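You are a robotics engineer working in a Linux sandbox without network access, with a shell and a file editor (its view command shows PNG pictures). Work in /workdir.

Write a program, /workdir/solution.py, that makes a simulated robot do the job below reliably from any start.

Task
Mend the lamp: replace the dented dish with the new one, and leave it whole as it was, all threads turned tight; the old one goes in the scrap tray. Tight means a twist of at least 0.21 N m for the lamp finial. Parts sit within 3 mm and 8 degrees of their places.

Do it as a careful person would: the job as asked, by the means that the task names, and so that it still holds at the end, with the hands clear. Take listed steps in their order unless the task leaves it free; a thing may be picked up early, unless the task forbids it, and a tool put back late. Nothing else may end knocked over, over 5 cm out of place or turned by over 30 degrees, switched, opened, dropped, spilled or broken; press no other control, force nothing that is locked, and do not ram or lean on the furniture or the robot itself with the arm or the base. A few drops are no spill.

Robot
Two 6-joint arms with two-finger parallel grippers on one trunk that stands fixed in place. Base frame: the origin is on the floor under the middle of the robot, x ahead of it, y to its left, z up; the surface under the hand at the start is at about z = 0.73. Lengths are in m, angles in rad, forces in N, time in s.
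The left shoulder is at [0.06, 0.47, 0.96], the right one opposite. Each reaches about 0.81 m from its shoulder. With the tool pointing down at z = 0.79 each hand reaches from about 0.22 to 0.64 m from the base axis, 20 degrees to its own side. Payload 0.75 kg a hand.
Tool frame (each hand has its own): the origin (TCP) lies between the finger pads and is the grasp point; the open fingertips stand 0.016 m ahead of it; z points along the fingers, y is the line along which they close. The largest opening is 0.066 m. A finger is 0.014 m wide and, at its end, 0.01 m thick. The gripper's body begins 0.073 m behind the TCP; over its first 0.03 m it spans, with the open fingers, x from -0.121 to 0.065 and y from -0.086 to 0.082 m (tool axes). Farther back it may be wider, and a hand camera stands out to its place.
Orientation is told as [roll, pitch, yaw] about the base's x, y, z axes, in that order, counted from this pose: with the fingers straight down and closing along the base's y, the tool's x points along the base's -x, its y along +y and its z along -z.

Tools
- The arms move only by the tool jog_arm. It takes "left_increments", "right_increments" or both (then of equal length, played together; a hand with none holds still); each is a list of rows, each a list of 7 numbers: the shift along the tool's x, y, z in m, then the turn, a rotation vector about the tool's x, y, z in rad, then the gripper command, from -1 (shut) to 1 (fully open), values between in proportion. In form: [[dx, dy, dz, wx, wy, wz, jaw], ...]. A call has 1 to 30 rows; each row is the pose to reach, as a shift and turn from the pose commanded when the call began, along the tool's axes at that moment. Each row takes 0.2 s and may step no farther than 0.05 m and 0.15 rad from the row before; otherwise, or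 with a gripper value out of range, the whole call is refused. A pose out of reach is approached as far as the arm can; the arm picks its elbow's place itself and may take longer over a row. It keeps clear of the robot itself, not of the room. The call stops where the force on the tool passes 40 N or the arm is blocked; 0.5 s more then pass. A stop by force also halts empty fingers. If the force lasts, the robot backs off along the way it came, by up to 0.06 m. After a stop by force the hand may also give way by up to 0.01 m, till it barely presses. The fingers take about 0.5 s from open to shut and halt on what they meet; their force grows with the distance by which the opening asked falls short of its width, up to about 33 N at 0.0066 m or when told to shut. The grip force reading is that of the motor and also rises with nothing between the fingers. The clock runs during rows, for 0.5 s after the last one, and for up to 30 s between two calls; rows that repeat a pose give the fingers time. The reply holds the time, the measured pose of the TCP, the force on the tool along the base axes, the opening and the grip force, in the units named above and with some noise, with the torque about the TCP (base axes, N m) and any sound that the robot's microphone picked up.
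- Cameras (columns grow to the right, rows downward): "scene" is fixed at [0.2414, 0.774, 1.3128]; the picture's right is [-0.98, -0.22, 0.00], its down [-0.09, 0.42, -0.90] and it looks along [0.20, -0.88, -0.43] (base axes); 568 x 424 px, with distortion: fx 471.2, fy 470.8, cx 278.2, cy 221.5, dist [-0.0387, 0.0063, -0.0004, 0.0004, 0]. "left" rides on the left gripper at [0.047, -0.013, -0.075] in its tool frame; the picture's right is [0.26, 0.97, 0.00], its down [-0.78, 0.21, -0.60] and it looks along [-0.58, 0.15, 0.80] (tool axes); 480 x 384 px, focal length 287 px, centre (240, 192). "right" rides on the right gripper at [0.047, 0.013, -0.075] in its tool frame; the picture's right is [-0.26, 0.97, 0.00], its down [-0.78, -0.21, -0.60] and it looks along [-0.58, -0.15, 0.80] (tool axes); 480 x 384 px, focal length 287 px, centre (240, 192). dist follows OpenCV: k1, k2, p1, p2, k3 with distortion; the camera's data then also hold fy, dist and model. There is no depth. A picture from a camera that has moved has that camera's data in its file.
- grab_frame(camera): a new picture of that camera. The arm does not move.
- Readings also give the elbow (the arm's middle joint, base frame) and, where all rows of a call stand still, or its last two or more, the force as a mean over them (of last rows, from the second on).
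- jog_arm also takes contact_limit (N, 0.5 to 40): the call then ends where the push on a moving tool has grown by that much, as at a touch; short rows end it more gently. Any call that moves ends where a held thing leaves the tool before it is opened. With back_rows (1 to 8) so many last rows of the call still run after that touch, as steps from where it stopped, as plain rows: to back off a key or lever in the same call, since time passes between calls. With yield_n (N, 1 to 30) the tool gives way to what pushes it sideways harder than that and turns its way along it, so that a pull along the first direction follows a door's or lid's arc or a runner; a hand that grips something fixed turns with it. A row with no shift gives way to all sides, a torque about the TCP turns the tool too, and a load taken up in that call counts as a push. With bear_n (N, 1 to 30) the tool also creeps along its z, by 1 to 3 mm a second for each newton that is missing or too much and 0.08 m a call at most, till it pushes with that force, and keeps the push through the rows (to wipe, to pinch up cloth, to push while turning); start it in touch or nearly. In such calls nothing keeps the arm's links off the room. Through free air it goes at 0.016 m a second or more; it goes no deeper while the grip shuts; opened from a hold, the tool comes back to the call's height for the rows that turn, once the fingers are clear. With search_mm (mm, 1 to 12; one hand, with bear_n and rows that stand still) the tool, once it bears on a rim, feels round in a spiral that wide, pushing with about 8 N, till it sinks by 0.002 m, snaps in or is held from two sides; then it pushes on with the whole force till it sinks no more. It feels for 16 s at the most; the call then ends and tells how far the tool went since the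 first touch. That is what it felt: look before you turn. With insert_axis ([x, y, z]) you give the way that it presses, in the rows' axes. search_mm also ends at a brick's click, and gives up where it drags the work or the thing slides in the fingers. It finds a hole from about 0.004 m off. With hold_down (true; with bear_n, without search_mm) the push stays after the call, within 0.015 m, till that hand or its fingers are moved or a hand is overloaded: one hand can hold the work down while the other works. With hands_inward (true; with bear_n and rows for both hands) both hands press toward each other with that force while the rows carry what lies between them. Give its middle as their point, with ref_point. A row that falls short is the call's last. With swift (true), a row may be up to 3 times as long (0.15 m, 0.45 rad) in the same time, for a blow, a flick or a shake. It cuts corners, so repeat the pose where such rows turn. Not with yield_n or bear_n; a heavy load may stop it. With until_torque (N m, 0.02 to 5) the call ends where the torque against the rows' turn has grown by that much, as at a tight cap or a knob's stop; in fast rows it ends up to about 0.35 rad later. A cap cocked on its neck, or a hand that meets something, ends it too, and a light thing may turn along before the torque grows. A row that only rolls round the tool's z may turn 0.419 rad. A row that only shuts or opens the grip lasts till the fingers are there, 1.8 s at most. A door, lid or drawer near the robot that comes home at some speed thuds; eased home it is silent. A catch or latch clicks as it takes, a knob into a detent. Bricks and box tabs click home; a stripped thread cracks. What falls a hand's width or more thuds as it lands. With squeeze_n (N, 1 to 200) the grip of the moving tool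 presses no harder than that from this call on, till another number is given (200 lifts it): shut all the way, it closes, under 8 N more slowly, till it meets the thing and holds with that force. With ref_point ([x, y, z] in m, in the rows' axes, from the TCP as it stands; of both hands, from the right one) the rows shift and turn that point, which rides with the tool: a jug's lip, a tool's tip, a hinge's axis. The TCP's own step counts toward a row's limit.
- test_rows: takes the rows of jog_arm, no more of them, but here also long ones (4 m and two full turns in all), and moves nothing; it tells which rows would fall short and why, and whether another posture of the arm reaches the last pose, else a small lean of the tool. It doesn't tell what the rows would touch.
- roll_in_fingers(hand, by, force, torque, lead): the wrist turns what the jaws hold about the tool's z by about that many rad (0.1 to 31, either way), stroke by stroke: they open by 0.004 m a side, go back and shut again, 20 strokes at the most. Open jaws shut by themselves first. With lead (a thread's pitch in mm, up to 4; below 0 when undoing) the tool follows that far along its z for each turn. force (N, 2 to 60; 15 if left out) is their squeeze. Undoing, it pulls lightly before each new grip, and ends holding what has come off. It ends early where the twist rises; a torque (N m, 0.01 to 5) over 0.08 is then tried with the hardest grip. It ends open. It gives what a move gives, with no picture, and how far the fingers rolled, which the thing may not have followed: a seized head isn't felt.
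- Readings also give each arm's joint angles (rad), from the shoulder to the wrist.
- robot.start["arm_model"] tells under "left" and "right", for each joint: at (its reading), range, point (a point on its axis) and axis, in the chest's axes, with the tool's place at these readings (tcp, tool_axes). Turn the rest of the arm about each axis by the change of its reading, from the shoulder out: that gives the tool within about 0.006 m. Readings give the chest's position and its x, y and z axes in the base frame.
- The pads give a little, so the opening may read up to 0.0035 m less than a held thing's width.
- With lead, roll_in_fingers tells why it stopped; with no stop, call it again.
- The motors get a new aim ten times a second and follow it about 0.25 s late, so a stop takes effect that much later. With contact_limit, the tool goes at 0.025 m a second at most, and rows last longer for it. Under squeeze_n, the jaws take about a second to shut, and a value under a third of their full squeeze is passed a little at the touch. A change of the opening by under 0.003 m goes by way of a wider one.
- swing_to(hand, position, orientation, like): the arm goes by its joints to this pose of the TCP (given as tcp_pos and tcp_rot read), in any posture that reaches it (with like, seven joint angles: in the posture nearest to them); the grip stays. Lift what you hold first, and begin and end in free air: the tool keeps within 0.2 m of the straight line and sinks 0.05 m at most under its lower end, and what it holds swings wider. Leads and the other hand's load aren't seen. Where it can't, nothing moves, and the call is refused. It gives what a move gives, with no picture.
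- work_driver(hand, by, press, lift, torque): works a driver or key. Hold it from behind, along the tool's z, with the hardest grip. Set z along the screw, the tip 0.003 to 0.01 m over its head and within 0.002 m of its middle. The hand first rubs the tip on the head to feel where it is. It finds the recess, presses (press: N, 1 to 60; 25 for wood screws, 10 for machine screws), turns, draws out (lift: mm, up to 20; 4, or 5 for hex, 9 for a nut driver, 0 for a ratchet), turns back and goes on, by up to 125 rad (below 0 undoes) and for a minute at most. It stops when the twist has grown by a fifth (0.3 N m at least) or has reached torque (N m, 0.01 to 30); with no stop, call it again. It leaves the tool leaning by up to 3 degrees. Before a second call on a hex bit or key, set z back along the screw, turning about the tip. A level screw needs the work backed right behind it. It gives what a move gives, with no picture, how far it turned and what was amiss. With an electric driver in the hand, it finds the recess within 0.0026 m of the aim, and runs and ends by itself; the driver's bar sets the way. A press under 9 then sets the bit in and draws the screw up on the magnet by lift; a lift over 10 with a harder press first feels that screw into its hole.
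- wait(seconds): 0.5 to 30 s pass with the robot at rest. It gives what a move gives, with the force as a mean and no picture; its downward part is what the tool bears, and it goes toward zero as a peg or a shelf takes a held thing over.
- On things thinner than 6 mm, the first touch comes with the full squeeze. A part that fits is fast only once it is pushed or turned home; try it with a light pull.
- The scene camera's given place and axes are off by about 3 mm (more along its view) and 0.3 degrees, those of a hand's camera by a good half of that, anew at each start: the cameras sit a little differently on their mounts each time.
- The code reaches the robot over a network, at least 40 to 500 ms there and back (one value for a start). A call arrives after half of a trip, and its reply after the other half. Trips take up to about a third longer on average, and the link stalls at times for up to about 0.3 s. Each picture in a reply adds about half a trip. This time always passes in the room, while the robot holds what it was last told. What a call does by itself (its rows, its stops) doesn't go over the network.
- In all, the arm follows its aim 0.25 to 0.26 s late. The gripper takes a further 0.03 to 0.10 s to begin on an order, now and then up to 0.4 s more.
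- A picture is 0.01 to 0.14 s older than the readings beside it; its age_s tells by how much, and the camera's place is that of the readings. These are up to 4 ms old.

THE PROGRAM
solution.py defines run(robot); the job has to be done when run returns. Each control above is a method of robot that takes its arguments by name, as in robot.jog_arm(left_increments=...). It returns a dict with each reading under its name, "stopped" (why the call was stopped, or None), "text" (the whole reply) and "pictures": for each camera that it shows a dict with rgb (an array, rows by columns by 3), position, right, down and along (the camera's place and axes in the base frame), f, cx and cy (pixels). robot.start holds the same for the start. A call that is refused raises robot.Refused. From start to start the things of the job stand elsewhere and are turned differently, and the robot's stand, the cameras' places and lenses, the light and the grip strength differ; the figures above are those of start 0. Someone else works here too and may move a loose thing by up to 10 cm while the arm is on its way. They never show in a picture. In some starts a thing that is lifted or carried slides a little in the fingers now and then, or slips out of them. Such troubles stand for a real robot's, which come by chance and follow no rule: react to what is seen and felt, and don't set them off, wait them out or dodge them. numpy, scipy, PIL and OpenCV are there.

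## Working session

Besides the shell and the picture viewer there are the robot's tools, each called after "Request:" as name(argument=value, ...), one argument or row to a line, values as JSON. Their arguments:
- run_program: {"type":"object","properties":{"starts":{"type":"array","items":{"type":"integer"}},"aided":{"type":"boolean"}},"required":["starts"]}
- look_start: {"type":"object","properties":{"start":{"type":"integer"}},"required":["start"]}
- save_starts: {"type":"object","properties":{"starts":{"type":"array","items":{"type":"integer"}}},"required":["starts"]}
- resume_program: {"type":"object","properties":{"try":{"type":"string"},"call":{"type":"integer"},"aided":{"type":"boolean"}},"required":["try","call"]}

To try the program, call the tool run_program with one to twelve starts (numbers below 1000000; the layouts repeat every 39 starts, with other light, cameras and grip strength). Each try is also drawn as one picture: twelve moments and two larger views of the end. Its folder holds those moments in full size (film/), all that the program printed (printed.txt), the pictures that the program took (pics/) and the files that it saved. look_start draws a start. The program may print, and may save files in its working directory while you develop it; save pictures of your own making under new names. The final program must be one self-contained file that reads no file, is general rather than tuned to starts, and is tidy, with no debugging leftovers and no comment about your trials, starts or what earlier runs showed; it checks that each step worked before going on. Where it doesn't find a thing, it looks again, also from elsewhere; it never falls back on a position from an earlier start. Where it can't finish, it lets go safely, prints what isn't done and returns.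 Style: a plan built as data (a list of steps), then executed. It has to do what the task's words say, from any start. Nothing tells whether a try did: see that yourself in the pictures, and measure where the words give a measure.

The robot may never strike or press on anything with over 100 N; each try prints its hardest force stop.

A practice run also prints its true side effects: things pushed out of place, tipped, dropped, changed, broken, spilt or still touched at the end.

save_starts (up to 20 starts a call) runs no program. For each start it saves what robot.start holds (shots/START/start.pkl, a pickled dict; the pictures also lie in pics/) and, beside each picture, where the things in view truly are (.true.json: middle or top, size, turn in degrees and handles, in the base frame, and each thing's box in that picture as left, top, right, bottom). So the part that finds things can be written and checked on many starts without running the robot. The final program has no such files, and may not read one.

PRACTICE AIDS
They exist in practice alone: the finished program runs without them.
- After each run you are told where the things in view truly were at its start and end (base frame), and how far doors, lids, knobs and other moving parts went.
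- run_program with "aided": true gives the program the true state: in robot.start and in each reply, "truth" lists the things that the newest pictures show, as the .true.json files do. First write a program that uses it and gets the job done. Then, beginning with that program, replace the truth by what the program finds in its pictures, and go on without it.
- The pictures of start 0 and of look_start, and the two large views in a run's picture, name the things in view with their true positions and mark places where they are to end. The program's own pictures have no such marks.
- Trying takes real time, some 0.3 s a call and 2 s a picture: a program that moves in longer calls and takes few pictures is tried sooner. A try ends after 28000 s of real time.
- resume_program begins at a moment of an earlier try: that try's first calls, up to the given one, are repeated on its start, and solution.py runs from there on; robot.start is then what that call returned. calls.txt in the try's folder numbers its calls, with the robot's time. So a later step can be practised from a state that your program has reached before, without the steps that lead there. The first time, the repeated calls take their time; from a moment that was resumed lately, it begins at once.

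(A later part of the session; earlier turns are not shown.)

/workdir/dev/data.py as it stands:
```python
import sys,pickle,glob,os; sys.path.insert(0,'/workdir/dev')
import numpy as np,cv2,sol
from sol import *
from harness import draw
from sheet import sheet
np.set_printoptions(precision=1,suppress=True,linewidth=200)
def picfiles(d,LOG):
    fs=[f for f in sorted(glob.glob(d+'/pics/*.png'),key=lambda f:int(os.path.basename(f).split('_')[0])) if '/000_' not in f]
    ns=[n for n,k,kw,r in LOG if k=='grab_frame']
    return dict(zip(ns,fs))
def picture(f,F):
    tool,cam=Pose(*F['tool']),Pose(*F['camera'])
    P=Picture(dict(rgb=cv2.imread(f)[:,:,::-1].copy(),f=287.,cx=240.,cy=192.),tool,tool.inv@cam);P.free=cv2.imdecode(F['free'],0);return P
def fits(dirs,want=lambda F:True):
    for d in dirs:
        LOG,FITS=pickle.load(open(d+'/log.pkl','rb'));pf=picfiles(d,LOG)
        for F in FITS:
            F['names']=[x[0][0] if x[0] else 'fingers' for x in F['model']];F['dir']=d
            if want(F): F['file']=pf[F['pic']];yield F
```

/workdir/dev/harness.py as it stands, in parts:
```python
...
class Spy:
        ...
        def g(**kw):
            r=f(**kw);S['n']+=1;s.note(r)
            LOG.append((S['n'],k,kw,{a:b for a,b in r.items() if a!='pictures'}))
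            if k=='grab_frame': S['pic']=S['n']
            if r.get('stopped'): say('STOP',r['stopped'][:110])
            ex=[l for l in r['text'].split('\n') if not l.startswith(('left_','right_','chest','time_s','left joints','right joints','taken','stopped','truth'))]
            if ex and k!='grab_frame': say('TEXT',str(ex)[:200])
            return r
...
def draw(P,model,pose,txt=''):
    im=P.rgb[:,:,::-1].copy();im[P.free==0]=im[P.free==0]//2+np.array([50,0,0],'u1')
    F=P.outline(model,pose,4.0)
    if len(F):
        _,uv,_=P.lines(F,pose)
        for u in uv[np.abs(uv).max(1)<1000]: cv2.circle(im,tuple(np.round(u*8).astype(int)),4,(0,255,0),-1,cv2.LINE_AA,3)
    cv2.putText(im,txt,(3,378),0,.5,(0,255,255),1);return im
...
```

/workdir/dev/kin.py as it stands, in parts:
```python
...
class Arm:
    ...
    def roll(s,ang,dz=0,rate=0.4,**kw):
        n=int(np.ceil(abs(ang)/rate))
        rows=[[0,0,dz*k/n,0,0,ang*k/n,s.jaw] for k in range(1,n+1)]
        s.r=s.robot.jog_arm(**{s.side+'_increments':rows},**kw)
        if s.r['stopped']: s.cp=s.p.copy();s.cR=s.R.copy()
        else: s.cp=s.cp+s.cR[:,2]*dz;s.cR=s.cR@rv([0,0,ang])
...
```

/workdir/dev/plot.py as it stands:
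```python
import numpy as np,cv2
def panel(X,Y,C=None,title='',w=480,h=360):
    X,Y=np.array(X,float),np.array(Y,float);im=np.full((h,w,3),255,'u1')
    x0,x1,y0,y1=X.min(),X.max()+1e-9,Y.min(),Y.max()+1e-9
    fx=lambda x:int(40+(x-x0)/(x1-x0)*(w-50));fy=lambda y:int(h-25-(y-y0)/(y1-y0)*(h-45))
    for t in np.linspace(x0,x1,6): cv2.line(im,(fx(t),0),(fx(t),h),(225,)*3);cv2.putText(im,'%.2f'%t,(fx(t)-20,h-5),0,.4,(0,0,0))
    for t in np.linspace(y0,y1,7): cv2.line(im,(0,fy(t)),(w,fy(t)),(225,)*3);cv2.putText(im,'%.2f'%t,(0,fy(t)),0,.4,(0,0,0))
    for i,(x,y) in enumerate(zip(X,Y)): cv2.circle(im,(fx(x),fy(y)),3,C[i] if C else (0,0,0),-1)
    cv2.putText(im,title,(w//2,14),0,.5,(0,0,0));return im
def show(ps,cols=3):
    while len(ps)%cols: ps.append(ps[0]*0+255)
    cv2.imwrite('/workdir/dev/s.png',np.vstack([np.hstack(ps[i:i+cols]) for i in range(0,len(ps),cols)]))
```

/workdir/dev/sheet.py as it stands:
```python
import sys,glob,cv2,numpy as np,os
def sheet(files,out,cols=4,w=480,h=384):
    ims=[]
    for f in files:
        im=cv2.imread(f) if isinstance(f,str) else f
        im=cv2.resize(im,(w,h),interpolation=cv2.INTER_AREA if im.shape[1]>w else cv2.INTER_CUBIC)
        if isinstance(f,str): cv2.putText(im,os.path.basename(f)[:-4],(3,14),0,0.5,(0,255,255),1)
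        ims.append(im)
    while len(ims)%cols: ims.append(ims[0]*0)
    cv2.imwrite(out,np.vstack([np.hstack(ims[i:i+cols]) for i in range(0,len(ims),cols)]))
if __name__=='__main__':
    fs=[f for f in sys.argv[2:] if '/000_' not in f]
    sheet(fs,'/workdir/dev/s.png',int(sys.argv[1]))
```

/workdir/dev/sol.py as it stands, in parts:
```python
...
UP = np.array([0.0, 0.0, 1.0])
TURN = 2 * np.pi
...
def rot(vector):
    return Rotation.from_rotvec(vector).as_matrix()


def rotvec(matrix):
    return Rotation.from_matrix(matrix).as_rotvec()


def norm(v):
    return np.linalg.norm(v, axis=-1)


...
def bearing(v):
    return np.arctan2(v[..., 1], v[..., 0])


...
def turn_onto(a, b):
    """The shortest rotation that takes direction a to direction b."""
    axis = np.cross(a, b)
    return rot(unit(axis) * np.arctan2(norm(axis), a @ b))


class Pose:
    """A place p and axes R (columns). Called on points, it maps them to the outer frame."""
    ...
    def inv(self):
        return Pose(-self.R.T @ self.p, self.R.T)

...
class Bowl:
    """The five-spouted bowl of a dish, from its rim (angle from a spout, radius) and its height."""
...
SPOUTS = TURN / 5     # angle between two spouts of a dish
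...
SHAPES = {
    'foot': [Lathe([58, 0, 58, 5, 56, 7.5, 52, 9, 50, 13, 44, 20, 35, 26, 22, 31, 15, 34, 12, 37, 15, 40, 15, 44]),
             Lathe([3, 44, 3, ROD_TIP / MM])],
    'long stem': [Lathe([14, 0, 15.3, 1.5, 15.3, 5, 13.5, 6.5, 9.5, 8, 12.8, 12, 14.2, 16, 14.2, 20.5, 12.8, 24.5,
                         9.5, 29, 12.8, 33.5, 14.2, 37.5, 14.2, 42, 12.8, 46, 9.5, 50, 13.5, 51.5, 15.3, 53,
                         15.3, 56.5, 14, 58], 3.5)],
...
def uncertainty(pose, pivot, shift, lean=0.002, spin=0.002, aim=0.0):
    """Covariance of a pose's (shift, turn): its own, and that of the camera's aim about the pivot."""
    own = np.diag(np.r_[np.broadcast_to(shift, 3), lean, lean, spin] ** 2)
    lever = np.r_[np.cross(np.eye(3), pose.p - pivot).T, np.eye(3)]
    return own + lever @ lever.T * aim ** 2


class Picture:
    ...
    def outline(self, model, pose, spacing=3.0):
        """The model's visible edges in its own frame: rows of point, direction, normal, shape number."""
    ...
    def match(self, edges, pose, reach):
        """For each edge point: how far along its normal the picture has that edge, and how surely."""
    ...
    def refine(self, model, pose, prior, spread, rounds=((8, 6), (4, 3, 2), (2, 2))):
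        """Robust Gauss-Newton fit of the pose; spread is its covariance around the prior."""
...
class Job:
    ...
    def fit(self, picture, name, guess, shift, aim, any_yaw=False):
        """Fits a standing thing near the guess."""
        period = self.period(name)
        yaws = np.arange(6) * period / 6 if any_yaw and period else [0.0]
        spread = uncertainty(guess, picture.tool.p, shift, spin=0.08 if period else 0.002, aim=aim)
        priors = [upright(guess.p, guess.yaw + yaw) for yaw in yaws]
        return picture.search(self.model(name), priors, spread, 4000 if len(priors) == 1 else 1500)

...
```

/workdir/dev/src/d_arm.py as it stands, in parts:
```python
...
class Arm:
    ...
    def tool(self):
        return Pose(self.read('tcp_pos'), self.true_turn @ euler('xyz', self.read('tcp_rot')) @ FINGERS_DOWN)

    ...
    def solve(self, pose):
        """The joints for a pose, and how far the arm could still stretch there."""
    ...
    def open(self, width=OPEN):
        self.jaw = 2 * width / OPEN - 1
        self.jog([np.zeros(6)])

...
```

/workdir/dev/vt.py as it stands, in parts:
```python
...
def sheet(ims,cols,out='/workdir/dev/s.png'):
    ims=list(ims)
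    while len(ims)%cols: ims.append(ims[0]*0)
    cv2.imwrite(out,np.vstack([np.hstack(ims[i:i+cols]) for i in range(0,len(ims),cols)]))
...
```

View /workdir/dev/s.png

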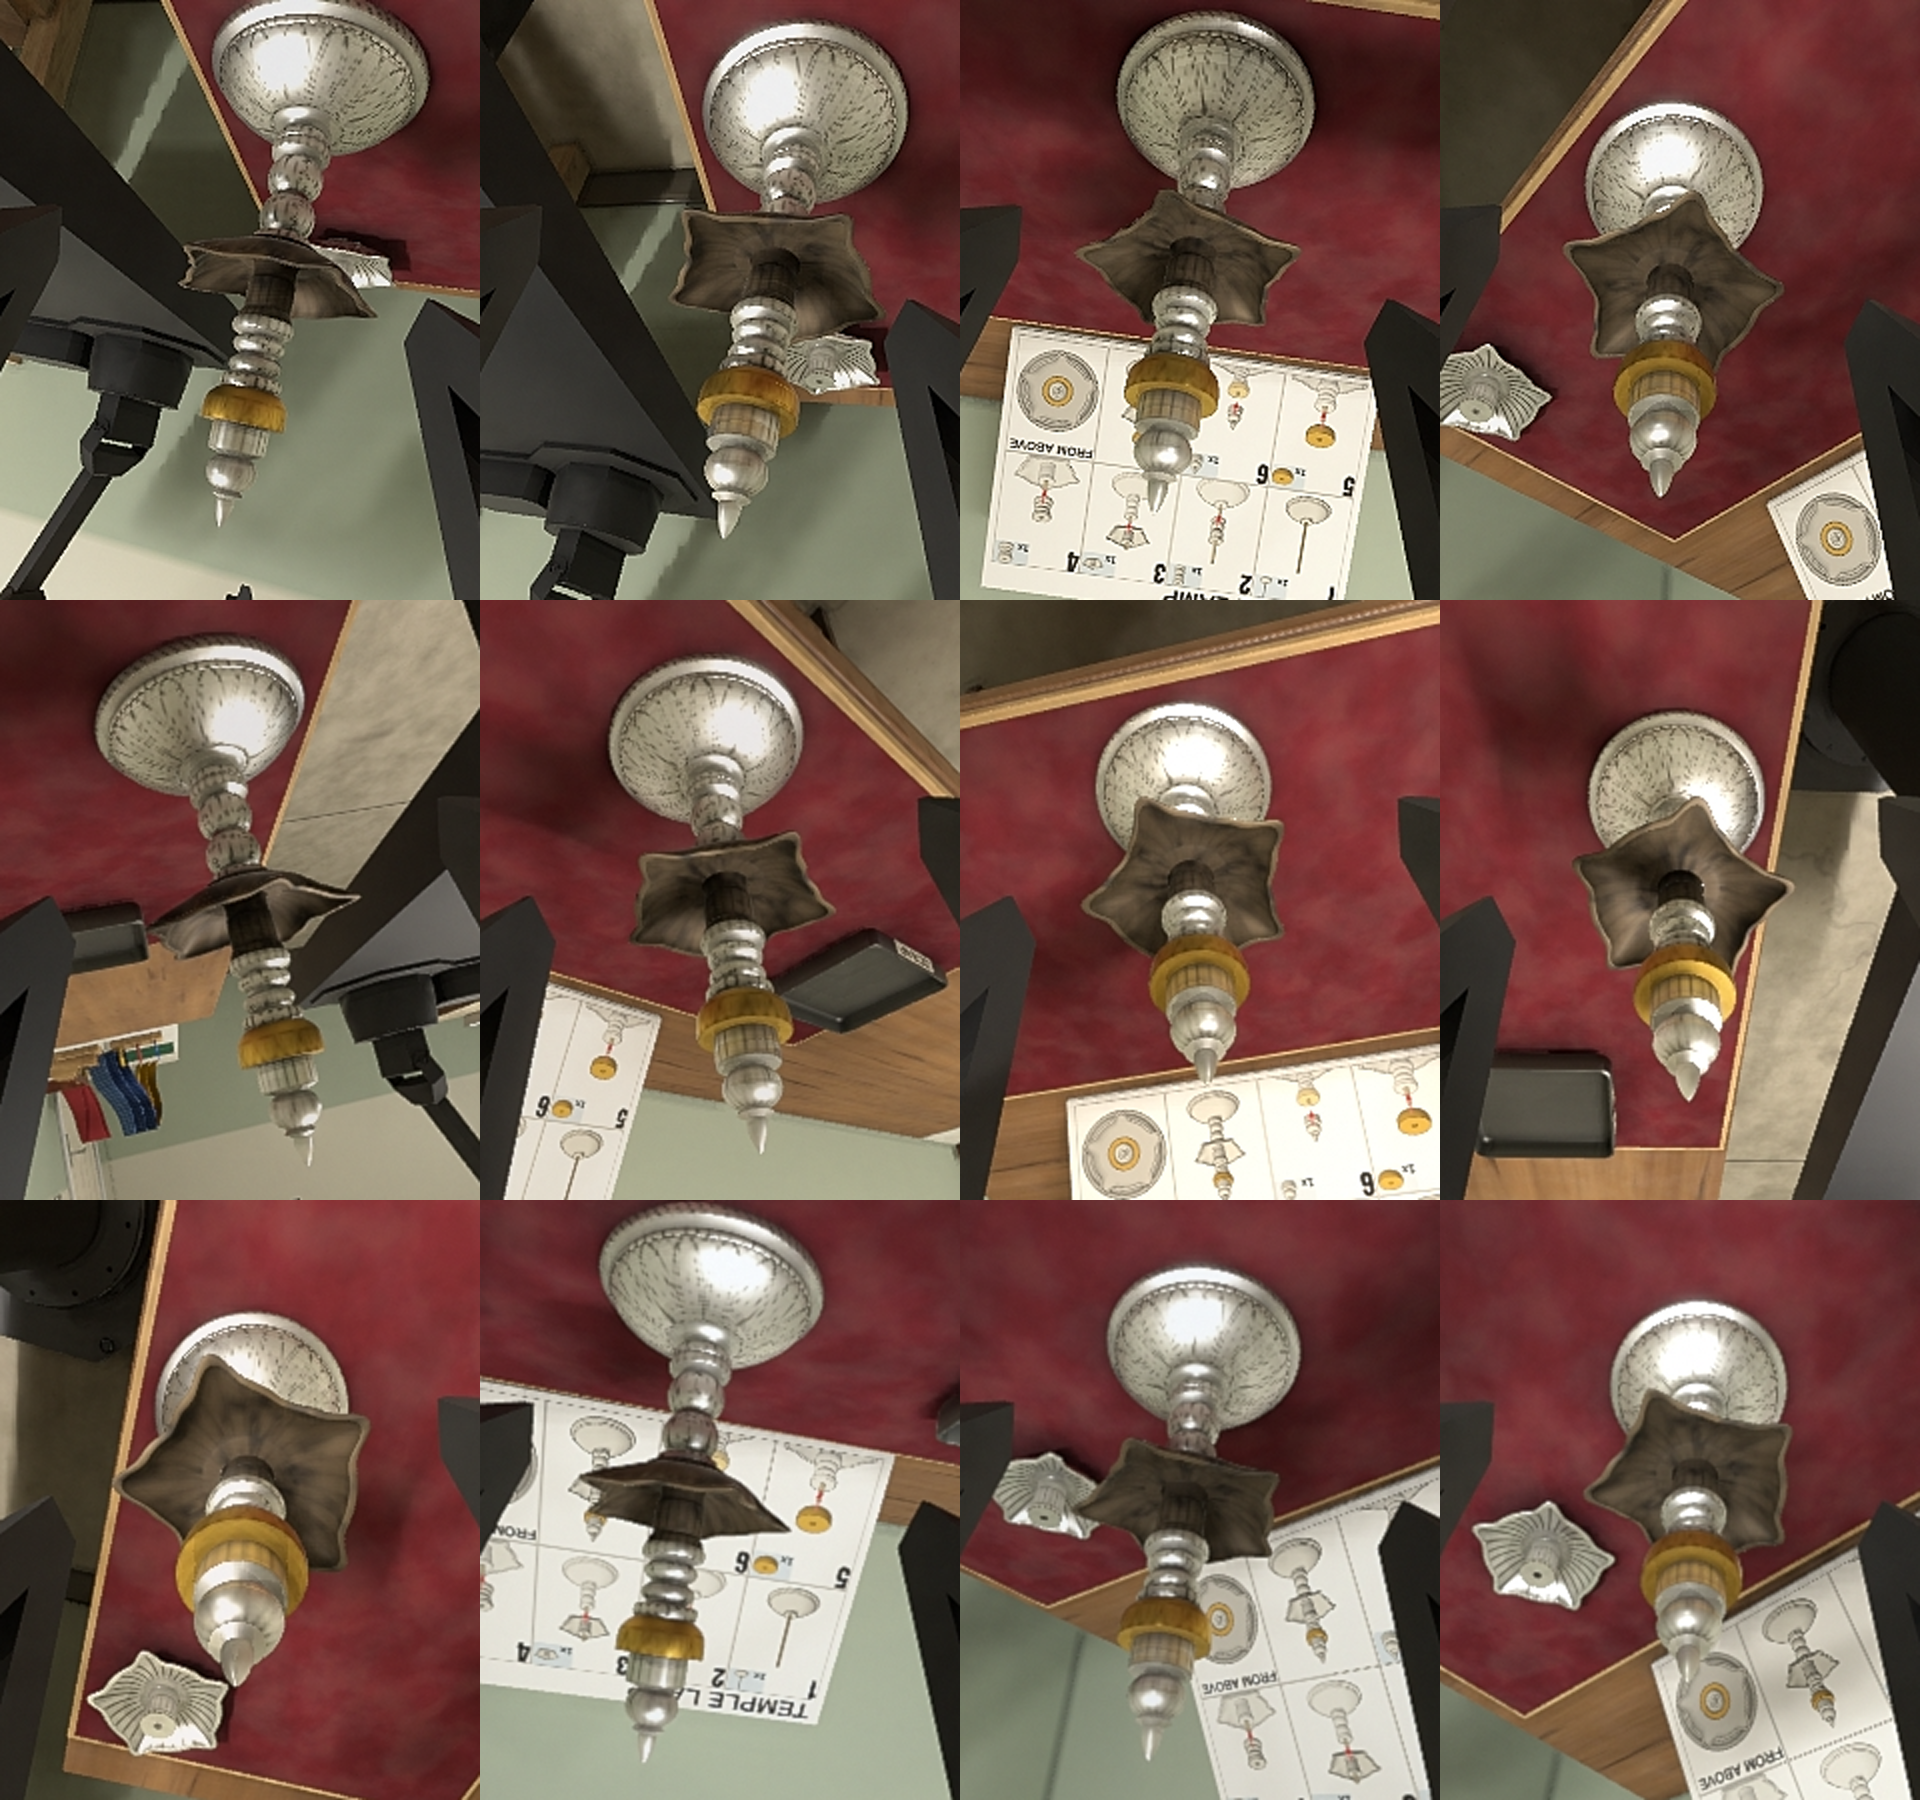

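```bash
cd /workdir; cat > dev/bundle0.py <<'E'
from data import *
from plot import *
import copy
N=30
class Dent(Bowl):
    def __init__(s,b): s.table,s.height,s.cloud=b.table,b.height,b.cloud; s.d=np.zeros((N,2))
    def W(s,a): return np.array([np.interp(a,np.arange(N)*TURN/N,np.eye(N)[k],period=TURN) for k in range(N)]).T
    def rim(s,a):
        p=Bowl.rim(s,a);d=np.array([np.interp(a,np.arange(N)*TURN/N,s.d[:,k],period=TURN) for k in(0,1)]).T
        return p+np.c_[np.cos(a)*d[:,0],np.sin(a)*d[:,0],d[:,1]]
SHAPES['dented dish']=[SHAPES['dented dish'][0],Dent(SHAPES['dented dish'][1])]
DD=SHAPES['dented dish'][1]
L=list(fits(glob.glob('/workdir/runs/01[56]*'),lambda F:('foot' in F['names'] or 'dented dish' in F['names']) and F['fit'][2]>.45 and F['fit'][3]>240 and len(F['priors'])==1))
print(len(L));data=[]
for F in L:
    P=picture(F['file'],F);pose=Pose(*F['fit'][:2]);lamp='foot' in F['names']
    model=[(SHAPES[n if lamp else 'new dish'][i],lv) for (n,i),lv in F['model']]
    if lamp:
        y=np.radians(F['truth']['dented dish']['yaw']-18); k=np.round((y-pose.yaw)/SPOUTS); pose=Pose(pose.p,pose.R@rot(UP*k*SPOUTS))
    data.append([P,model,pose,uncertainty(pose,P.tool.p,.01,.002,.1,.04),pose,F])
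lathes=[];idx={};n=0
for name,v in SHAPES.items():
    for sh in v:
        if isinstance(sh,Lathe) and id(sh) not in idx: idx[id(sh)]=n;n+=sh.outline.size;lathes.append((name,sh,sh.outline.copy()))
idx[id(DD)]=n;n+=2*N
def weights(sh,pts):
    q=np.c_[norm(pts[:,:2]),pts[:,2]];o=sh.outline;a,d=o[:-1],np.diff(o,axis=0)
    t=np.clip(((q[:,None]-a)*d).sum(2)/(d*d).sum(1),0,1);dist=norm(q[:,None]-a-t[...,None]*d);k=dist.argmin(1);e=np.arange(len(q))
    W=np.zeros((len(q),len(o)));W[e,k]=1-t[e,k];W[e,k+1]=t[e,k];return W*(dist.min(1)<1e-5)[:,None]
for it in range(14):
    H=np.zeros((n,n));g=np.zeros(n);sc=[];reach=8 if it<4 else 4 if it<8 else 2
    for d in data:
        P,model,pose,C,prior,F=d;fit=P.refine(model,pose,prior,C,((4,3,2),));d[2]=pose=fit.pose;sc.append(fit.score)
        E=P.outline(model,pose);J,off,sure,sh=P.match(E,pose,min(reach,3));J2,off2,sure2,_=P.match(E,pose,reach)
        dd=np.array([model[int(k)][0] is DD for k in E[:,9]]);off[dd]=off2[dd];sure[dd]=sure2[dd];scale=np.where(dd,reach/2,.8)
        Js=np.zeros((len(E),n));sl=J[:,:3]@pose.R;a=bearing(E[:,:3]);rad=sl[:,0]*np.cos(a)+sl[:,1]*np.sin(a)
        for k,(s,lv) in enumerate(model):
            m=E[:,9]==k
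            if id(s) not in idx or not m.any(): continue
            W=s.W(a[m]) if s is DD else weights(s,E[m,:3]-lv*UP);i=idx[id(s)]
            Js[m,i:i+2*W.shape[1]:2]=W*rad[m,None];Js[m,i+1:i+2*W.shape[1]:2]=W*sl[m,2:]
        w=.25*sh*sure/(scale**2+off**2);Hp=np.linalg.inv(J.T*w@J+np.linalg.inv(C));X=Js.T*w@J
        H+=Js.T*w@Js-X@Hp@X.T;g+=Js.T@(w*off)-X@Hp@(J.T@(w*off))
    for name,s,o in lathes:
        i=idx[id(s)];sig=np.full(o.shape,.003 if name=='foot' else .0003);sig[[0,-1],1]=1e-6;k=1/sig.ravel()**2
        if name=='foot':k[:2]=1e12
        H[i:i+o.size,i:i+o.size]+=np.diag(k);g[i:i+o.size]-=k*(s.outline-o).ravel()
    i=idx[id(DD)];D=np.kron(np.eye(N)-np.roll(np.eye(N),1,0),np.eye(2));K=D.T@D/.002**2+np.eye(2*N)/.02**2;H[i:,i:]+=K;g[i:]-=K@DD.d.ravel()
    st=np.linalg.solve(H,g)
    for name,s,o in lathes:
        s.outline=s.outline+st[idx[id(s)]:idx[id(s)]+o.size].reshape(-1,2);s.outline[:,1]=np.maximum.accumulate(s.outline[:,1]+np.arange(len(o))*1e-8)
    DD.d+=st[i:].reshape(-1,2);print(it,np.mean(sc).round(3),flush=True)
for name,s,o in lathes: print(name,(s.outline*1000).round(1).ravel().tolist())
print((DD.d.T*1000))
pickle.dump(([(nm,s.outline) for nm,s,o in lathes],DD.d),open('/tmp/b0.pkl','wb'))
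lam=[d for d in data if len(d[1])>2 and d[5]['fit'][3]>440]
sheet([draw(d[0],d[1],d[2])[0:300,120:360] for d in lam[::4][:8]],'/workdir/dev/s.png',4,480,600)
for d in data:
    if len(d[1])>2: print(d[5]['dir'][-10:],d[5]['pic'],'E',np.degrees(rotvec(turn_onto(d[2].z,UP)@Pose(*d[5]['tool']).R@np.linalg.inv(Pose(*d[5]['tool']).R)))[:2],'was',np.degrees(rotvec(turn_onto(Pose(*d[5]['fit'][:2]).z,UP)))[:2],'%.2f'%d[0].refine(d[1],d[2],d[4],d[3],((2,),)).score)
E
cd dev; time python bundle0.py | head -50
```

```text
71
0 0.606
1 0.645
2 0.651
3 0.66
4 0.663
5 0.668
6 0.67
7 0.67
8 0.671
9 0.671
10 0.672
11 0.671
12 0.672
13 0.671
foot [58.0, 0.0, 59.1, 3.6, 55.9, 7.4, 53.4, 10.2, 50.3, 13.8, 43.7, 20.1, 35.1, 26.0, 22.0, 31.0, 15.0, 34.0, 12.1, 36.8, 15.5, 39.8, 13.3, 44.0]
foot [3.0, 44.0, 3.0, 203.0]
long stem [13.8, 0.0, 15.0, 1.7, 15.7, 4.6, 13.5, 6.5, 9.5, 8.0, 13.3, 11.7, 14.5, 16.0, 14.5, 20.6, 13.0, 24.6, 9.6, 29.0, 13.0, 33.4, 14.5, 37.4, 14.3, 42.0, 12.8, 46.0, 9.5, 50.0, 13.4, 51.7, 15.3, 53.2, 15.3, 56.5, 14.0, 58.0]
dented dish [21.3, -0.0, 21.0, 3.5, 11.3, 3.6, 11.2, 14.0, 12.1, 15.0, 12.3, 34.0, 13.1, 35.5, 13.7, 40.0]
short stem [14.8, -0.0, 16.0, 1.3, 15.8, 5.2, 13.5, 6.5, 9.5, 8.0, 12.7, 10.0, 13.7, 12.9, 12.3, 15.9, 9.3, 18.2, 12.2, 20.2, 13.6, 23.2, 12.3, 26.0, 9.5, 28.0, 13.6, 29.4, 15.7, 30.8, 15.5, 34.5, 14.0, 36.0]
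collar [14.4, 0.0, 17.7, 2.3, 20.1, 4.8, 21.5, 8.5, 21.6, 18.0]
finial [14.7, -0.0, 14.6, 14.2, 7.6, 16.3, 11.3, 19.3, 13.0, 23.0, 12.8, 26.9, 10.6, 30.9, 5.5, 34.0, 8.0, 35.8, 4.0, 38.1, 4.5, 41.1, 3.1, 47.0, 0.4, 52.0]
[[-0.6 -0.9 -0.2 -0.3 -0.3 -0.3 -0.4 -0.4 -0.2 -0.3 -0.3 -0.7 -0.6 -0.7 -3.7 -5.8 -2.3  0.1  0.1  0.2 -1.7 -5.  -1.7  0.  -0.3 -2.2 -5.9 -8.4 -5.4 -1.5]
 [-0.3  0.  -0.3 -0.4 -0.5 -0.6 -0.5 -0.4 -0.5 -0.4 -0.3  0.  -0.3 -0.9 -2.3 -3.1 -1.6 -0.5 -0.6 -0.6 -1.5 -3.  -1.6 -0.9 -0.5 -0.9 -3.2 -4.4 -3.  -1.2]]
015_start0 24 E [-0.2 -0.2] was [-0.3 -0.4] 0.66
015_start0 30 E [-0.3 -0.1] was [-0.7 -0.4] 0.59
015_start0 34 E [ 1. -0.] was [ 1.  -0.4] 0.56
015_start0 40 E [-0.5  0.6] was [-0.5  0.4] 0.59
015_start0 48 E [0.8 1.1] was [1.  0.9] 0.66
015_start0 54 E [-0.3 -0.2] was [ 0.  -0.3] 0.64
015_start0 61 E [0.  0.2] was [ 0.6 -0.5] 0.62
015_start0 68 E [-0.8  1.5] was [-0.8  1.4] 0.62
015_start0 74 E [ 0.1 -0.6] was [ 0.3 -0.8] 0.61
015_start0 80 E [0.  1.3] was [-0.3  1.4] 0.59
016_start4 16 E [-0.7  1.9] was [-0.4  1.8] 0.62
016_start4 20 E [ 0.8 -5. ] was [ 0.7 -4.7] 0.69
016_start4 26 E [1.  4.6] was [1.1 4.6] 0.66
016_start4 33 E [ 0.4 -1.4] was [ 0.6 -1.2] 0.62
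016_start4 40 E [-0.3 -2.3] was [-0.4 -2.1] 0.64
016_start4 42 E [0.5 2.4] was [0.3 2.5] 0.68
016_start4 47 E [ 0.  -0.7] was [ 0.1 -0.6] 0.65
016_start4 51 E [1.4 1. ] was [1.3 0. ] 0.65
016_start4 55 E [-3.4  1.8] was [-3.5  1.7] 0.58
016_start4 62 E [ 3. -1.] was [ 2.9 -0.9] 0.63
016_start4 65 E [-1.   0.4] was [-1.2  0.5] 0.65
016_start4 68 E [-1.2 -0.1] was [-1.4 -0.2] 0.65
016_start4 71 E [ 1.8 -0.6] was [ 1.8 -0.5] 0.63
016_start4 77 E [-0.4 -0.1] was [-0.4 -0.1] 0.65
016_start4 82 E [-0.8 -0.1] was [-0.8 -0.1] 0.66
016_start4 89 E [ 0.5 -0.4] was [ 0.6 -0.2] 0.68
real	1m46.520s
user	3m2.352s
sys	0m3.356s
```

View /workdir/dev/s.png

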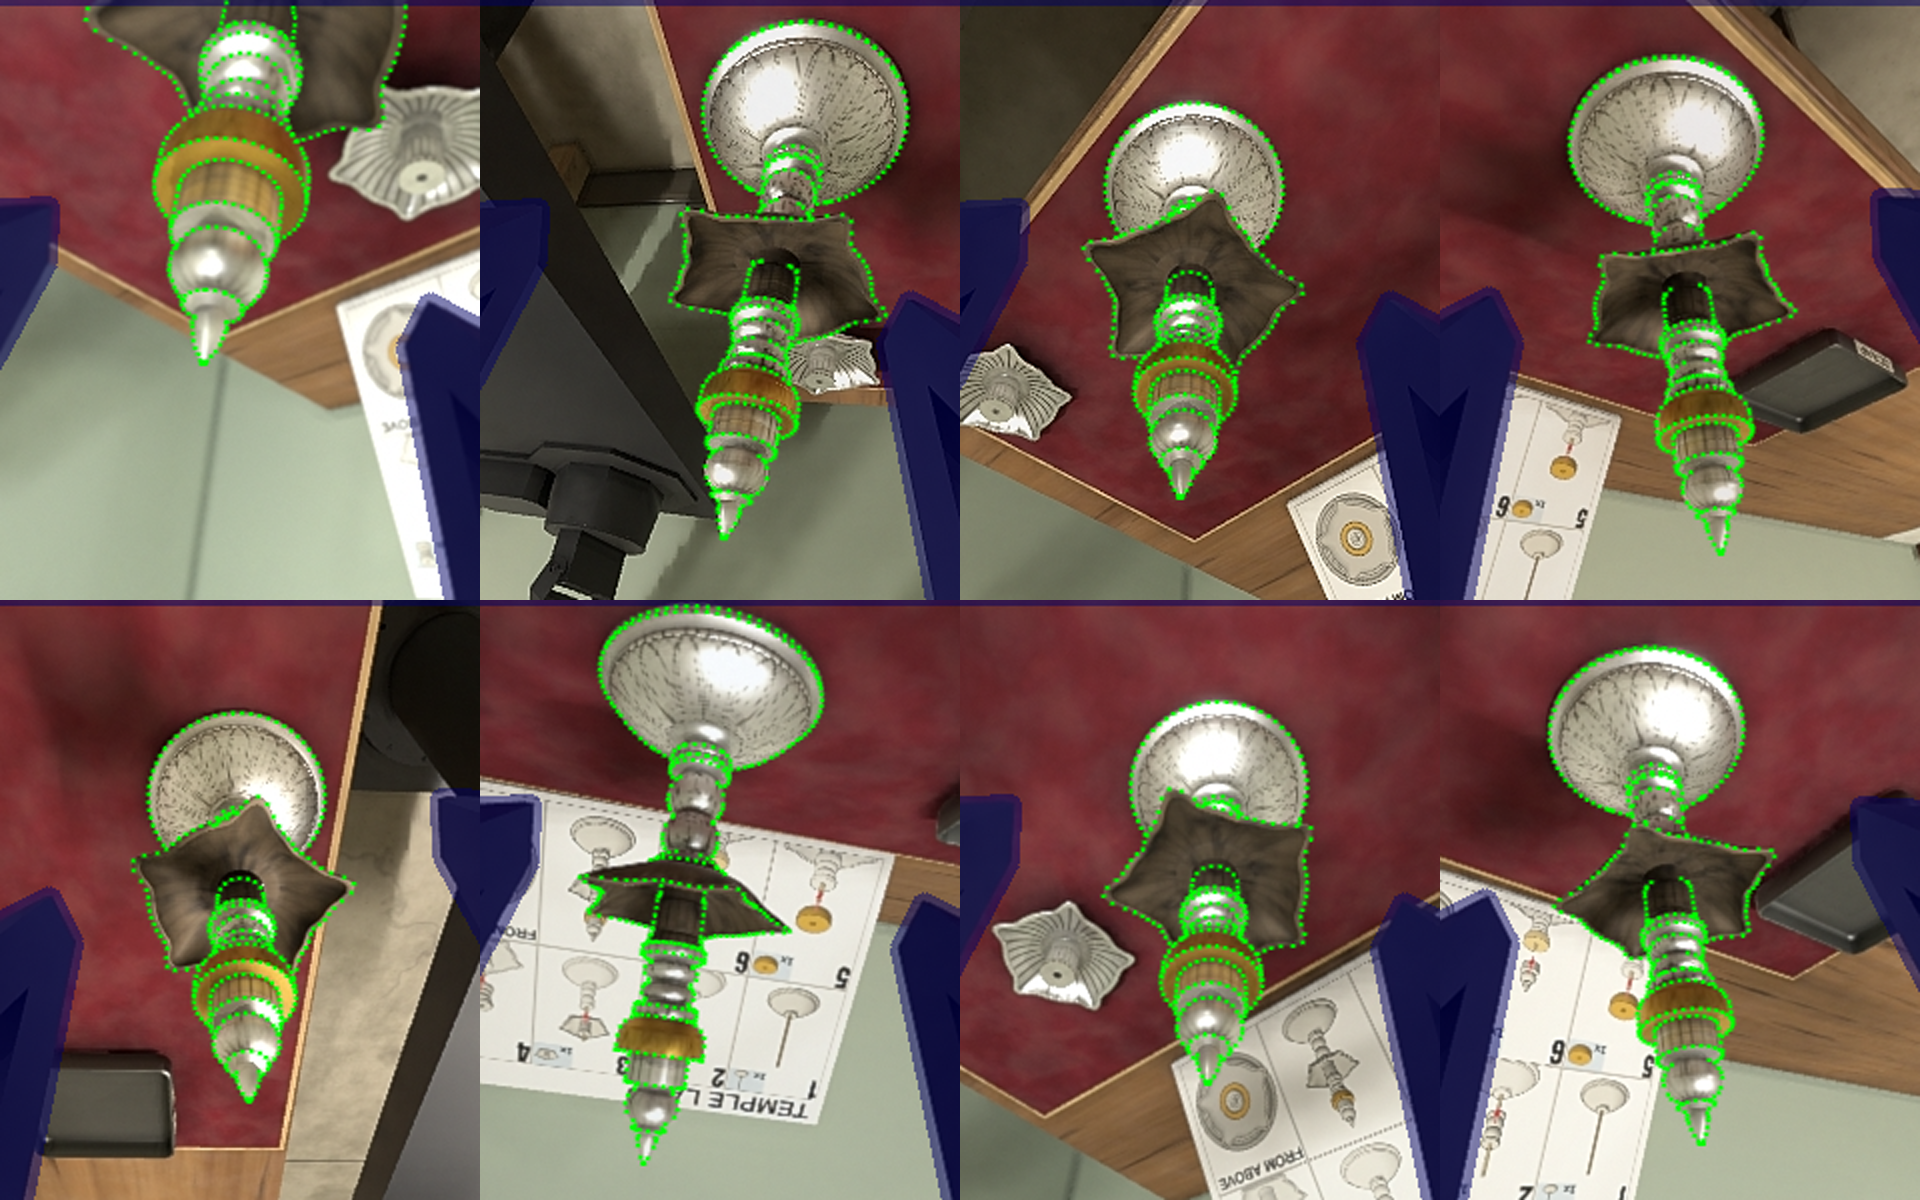

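```bash
cd /workdir; ls runs/012_start0 runs/010_start0; for r in 010 011 012; do echo == $r; tail -45 runs/${r}_start0/printed.txt | cut -c1-210; done
```

```text
runs/010_start0:
calls.txt
film
film.png
pics
printed.txt
snaps
solution.py

runs/012_start0:
calls.txt
film
film.png
pics
printed.txt
snaps
solution.py
== 010
 l t 380.8 p [0.3038, 0.0191, 0.9418] err [ 0.6 -0.5 -8.2] [ 1.5  0.4 -0.2] F [3.5, -7.9, -1.9] T [0.14, 0.03, -0.03] w 0.066 0.1 stop None
      lamp foot [0.385, -0.13, 0.847] yaw -19.0 tilt 0 
      dented dish [0.389, -0.129, 0.977] yaw -22.0 tilt 2 
      lamp foot [0.385, -0.13, 0.847] yaw -19.0 tilt 0 
      dented dish [0.389, -0.129, 0.977] yaw -22.0 tilt 2 
over r t 386.1 p [0.3932, -0.1253, 0.9873] err [ 3.6 -0.6  2.7] [ 0.2 -0.3  0. ] F [8.8, 8.4, -0.5] T [-0.07, 0.1, -0.03] w 0.0267 12.1 stop None
      lamp foot [0.385, -0.13, 0.847] yaw -19.0 tilt 0 
      dented dish [0.387, -0.131, 0.972] yaw -23.0 tilt 2 
search r t 399.5 p [0.391, -0.1239, 0.9216] err [  1.4   0.8 -63. ] [ 1.2 -1.4  0.2] F [-2.4, -0.6, 1.8] T [-0.2, 0.12, 0.03] w 0.0263 12.3 stop None
[]
      lamp foot [0.385, -0.13, 0.847] yaw -19.0 tilt 0 
      dented dish [0.386, -0.129, 0.906] yaw -23.0 tilt 2 
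up r t 403.5 p [0.3898, -0.1247, 0.9771] err [ -1.2  -0.8 -17.9] [-1.2  1.3  0.2] F [0.1, 1.7, -4.7] T [0.14, -0.12, -0.03] w 0.0266 12.7 stop None
      lamp foot [0.383, -0.13, 0.847] yaw -17.0 tilt 0 
      dented dish [0.384, -0.13, 0.962] yaw -22.0 tilt 2 
over r t 408.4 p [0.3878, -0.1202, 0.9899] err [  0.3  -3.4 -13.3] [-0.9  0.9 -0.2] F [-1.1, -0.8, -4.6] T [0.16, -0.19, 0.04] w 0.0261 12.4 stop None
      lamp foot [0.383, -0.13, 0.847] yaw -17.0 tilt 0 
      dented dish [0.381, -0.126, 0.975] yaw -23.0 tilt 3 
search r t 426.2 p [0.3885, -0.1262, 0.9301] err [  1.   -9.4 -73.1] [-2.3  1.5  0.5] F [-1.8, 0.2, 3.2] T [-0.06, 0.09, -0.03] w 0.0265 16.1 stop None
['the right tool went since the first touch: [-0.001, -0.0077, -0.0541]']
      lamp foot [0.383, -0.131, 0.847] yaw -17.0 tilt 0 
      dented dish [0.383, -0.131, 0.916] yaw -21.0 tilt 2 
up r t 430.0 p [0.388, -0.1287, 0.9749] err [ -0.5  -2.5 -20.1] [-1.8  1.7 -0.1] F [-0.4, 1.6, -5.9] T [0.16, -0.11, 0.0] w 0.0265 16.6 stop None
67.7286970615387
== 011
tight r t 403.8 p [0.3964, -0.1189, 0.9555] err [ 1.8 -0.1  0. ] [  0.9  -1.5 -11.9] F [1.5, 1.0, 15.8] T [-0.07, 0.07, 0.18] w 0.0283 33.3 stop None
[] -0.787
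      lamp foot [0.393, -0.119, 0.847] yaw -37.0 tilt 0 
      lamp finial [0.393, -0.119, 0.967] yaw 19.0 tilt 0 
tight r t 405.7 p [0.3964, -0.1188, 0.9554] err [ 1.8  0.  -0.1] [  1.   -1.7 -15.6] F [1.3, 0.4, 15.9] T [-0.06, 0.01, 0.15] w 0.0283 32.9 stop None
[] -0.723
      lamp foot [0.393, -0.119, 0.847] yaw -37.0 tilt 0 
      lamp finial [0.393, -0.119, 0.967] yaw 16.0 tilt 0 
tight r t 407.8 p [0.3964, -0.1187, 0.9554] err [ 1.8  0.1 -0.1] [  0.9  -1.8 -18.6] F [1.3, 0.8, 15.2] T [-0.06, -0.01, 0.18] w 0.0283 33.2 stop None
[] -0.668
      lamp foot [0.393, -0.119, 0.847] yaw -37.0 tilt 0 
      lamp finial [0.393, -0.119, 0.967] yaw 13.0 tilt 0 
tight r t 409.9 p [0.3964, -0.1187, 0.9554] err [ 1.8  0.1 -0.1] [  1.  -2. -22.] F [3.6, 2.7, 15.9] T [-0.06, 0.03, 0.17] w 0.0283 33.3 stop None
[] -0.607
      lamp foot [0.393, -0.119, 0.847] yaw -37.0 tilt 0 
      lamp finial [0.393, -0.119, 0.967] yaw 9.0 tilt 0 
tight r t 411.8 p [0.3964, -0.1187, 0.9554] err [ 1.8  0.1 -0.1] [  1.1  -2.1 -25.3] F [-0.7, -1.8, 12.8] T [-0.04, -0.24, 0.25] w 0.0283 32.5 stop None
[] -0.553
      lamp foot [0.393, -0.119, 0.847] yaw -37.0 tilt 0 
      lamp finial [0.393, -0.119, 0.967] yaw 6.0 tilt 0 
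tight r t 413.8 p [0.3965, -0.1186, 0.9553] err [ 1.9  0.2 -0.2] [  1.2  -2.3 -28.5] F [2.9, 1.3, 17.3] T [-0.23, -0.09, 0.25] w 0.0283 32.9 stop None
[] -0.497
      lamp foot [0.393, -0.119, 0.847] yaw -37.0 tilt 0 
      lamp finial [0.393, -0.119, 0.967] yaw 3.0 tilt 0 
tight r t 415.8 p [0.3965, -0.1186, 0.9553] err [ 1.9  0.2 -0.2] [  1.2  -2.5 -31.8] F [-1.2, -1.8, 13.4] T [0.0, -0.26, 0.2] w 0.0283 32.8 stop None
[] -0.438
      lamp foot [0.393, -0.119, 0.847] yaw -37.0 tilt 0 
      lamp finial [0.393, -0.119, 0.967] yaw 0.0 tilt 0 
tight r t 417.8 p [0.3966, -0.1186, 0.9552] err [ 2.   0.2 -0.3] [  1.2  -2.6 -35.2] F [1.0, 0.7, 16.4] T [-0.2, -0.05, 0.22] w 0.0283 32.8 stop None
[] -0.379
      lamp foot [0.393, -0.119, 0.847] yaw -37.0 tilt 0 
      lamp finial [0.393, -0.119, 0.967] yaw -3.0 tilt 0 
tight r t 419.9 p [0.3967, -0.118, 0.9554] err [ 2.1  0.8 -0.1] [  1.3  -2.7 -37.9] F [-2.0, -2.8, 10.7] T [-0.07, -0.37, 0.36] w 0.0283 33.2 stop None
[] -0.332
      lamp foot [0.393, -0.119, 0.847] yaw -37.0 tilt 0 
      lamp finial [0.393, -0.119, 0.967] yaw -4.0 tilt 0 
tight r t 421.9 p [0.397, -0.1174, 0.9554] err [ 2.4  1.4 -0.1] [  1.6  -2.9 -41.2] F [4.6, 3.9, 17.2] T [-0.31, -0.2, 0.36] w 0.0283 33.1 stop None
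[] -0.272
      lamp foot [0.393, -0.119, 0.847] yaw -37.0 tilt 0 
      lamp finial [0.393, -0.119, 0.967] yaw -4.0 tilt 0 
tight r t 423.9 p [0.3972, -0.1171, 0.9555] err [2.6 1.7 0. ] [  1.6  -3.3 -44.4] F [0.4, -0.5, 11.0] T [-0.27, -0.42, 0.44] w 0.0278 33.3 stop None
[] -0.215
      lamp foot [0.393, -0.119, 0.847] yaw -37.0 tilt 0 
      lamp finial [0.393, -0.119, 0.967] yaw -5.0 tilt 0 
307.29866909980774
== 012
 r t 435.9 p [0.395, -0.1195, 0.9612] err [ -2.2  -1.3 -10.7] [-1.1  1.   0.2] F [-7.2, -7.3, 0.3] T [-0.09, -0.34, 0.0] w 0.0279 33.3 stop None
lifted r t 439.6 p [0.3954, -0.1207, 1.0016] err [ -1.8  -2.5 -20.3] [-2.1  1.8  0.1] F [-5.7, -5.7, -13.9] T [-0.02, 0.03, -0.01] w 0.0279 33.2 stop None
      lamp foot [0.393, -0.121, 0.887] yaw -36.0 tilt 0 
      lamp finial [0.393, -0.121, 1.007] yaw -13.0 tilt 0 
lower r t 442.9 p [0.3959, -0.1203, 0.9754] err [ -1.3  -2.1 -16.5] [-1.8  1.6  0.3] F [2.4, 1.7, -8.2] T [-0.16, 0.16, 0.03] w 0.0279 33.2 stop None
      lamp foot [0.394, -0.12, 0.861] yaw -37.0 tilt 0 
      lamp finial [0.393, -0.12, 0.981] yaw -13.0 tilt 0 
down r t 445.9 p [0.3973, -0.12, 0.9611] err [  0.1  -1.8 -10.8] [-1.3  1.   0.2] F [6.1, 6.5, 3.1] T [-0.2, 0.18, 0.03] w 0.0279 32.3 stop None
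bear r t 448.4 p [0.3973, -0.12, 0.9611] err [  0.1  -1.8 -10.8] [-1.3  0.9  0.2] F [6.7, 6.7, 6.1] T [-0.25, 0.16, 0.03] w 0.0279 33.5 stop None
[]
[-0.26, -0.02, 0.34] [4.3, 3.0, 5.0] 0.028 [] 0.185
[-0.25, 0.14, 0.28] [6.3, 5.3, 7.4] 0.028 [] 0.269
[-0.27, 0.13, 0.22] [7.1, 6.6, 7.3] 0.028 [] 0.349
      lamp foot [0.395, -0.119, 0.847] yaw -37.0 tilt 0 
      lamp finial [0.395, -0.119, 0.967] yaw -14.0 tilt 0 
[-0.16, 0.15, 0.28] [3.0, 2.4, 7.1] 0.0281 [] 0.422
[-0.1, 0.07, 0.32] [5.0, 3.8, 7.7] 0.028 [] 0.501
[-0.14, 0.12, 0.31] [2.7, 2.2, 6.0] 0.0281 [] 0.583
      lamp foot [0.395, -0.119, 0.847] yaw -38.0 tilt 0 
      lamp finial [0.395, -0.119, 0.967] yaw -15.0 tilt 0 
[-0.21, 0.21, 0.31] [3.7, 2.8, 8.7] 0.0281 [] 0.661
[-0.19, 0.19, 0.28] [3.0, 2.8, 8.3] 0.028 [] 0.745
[-0.18, 0.23, 0.29] [3.4, 1.9, 9.4] 0.028 [] 0.826
      lamp foot [0.395, -0.119, 0.847] yaw -38.0 tilt 0 
      lamp finial [0.395, -0.119, 0.967] yaw -16.0 tilt 0 
[-0.02, 0.07, 0.32] [4.0, 2.4, 4.6] 0.0281 [] 0.899
[-0.29, 0.25, 0.33] [3.3, 2.7, 9.9] 0.0278 [] 0.977
[-0.21, 0.23, 0.38] [4.4, 2.4, 9.3] 0.0282 [] 1.056
      lamp foot [0.395, -0.119, 0.847] yaw -40.0 tilt 0 
      lamp finial [0.395, -0.119, 0.967] yaw -19.0 tilt 0 
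76.50482034683228
```

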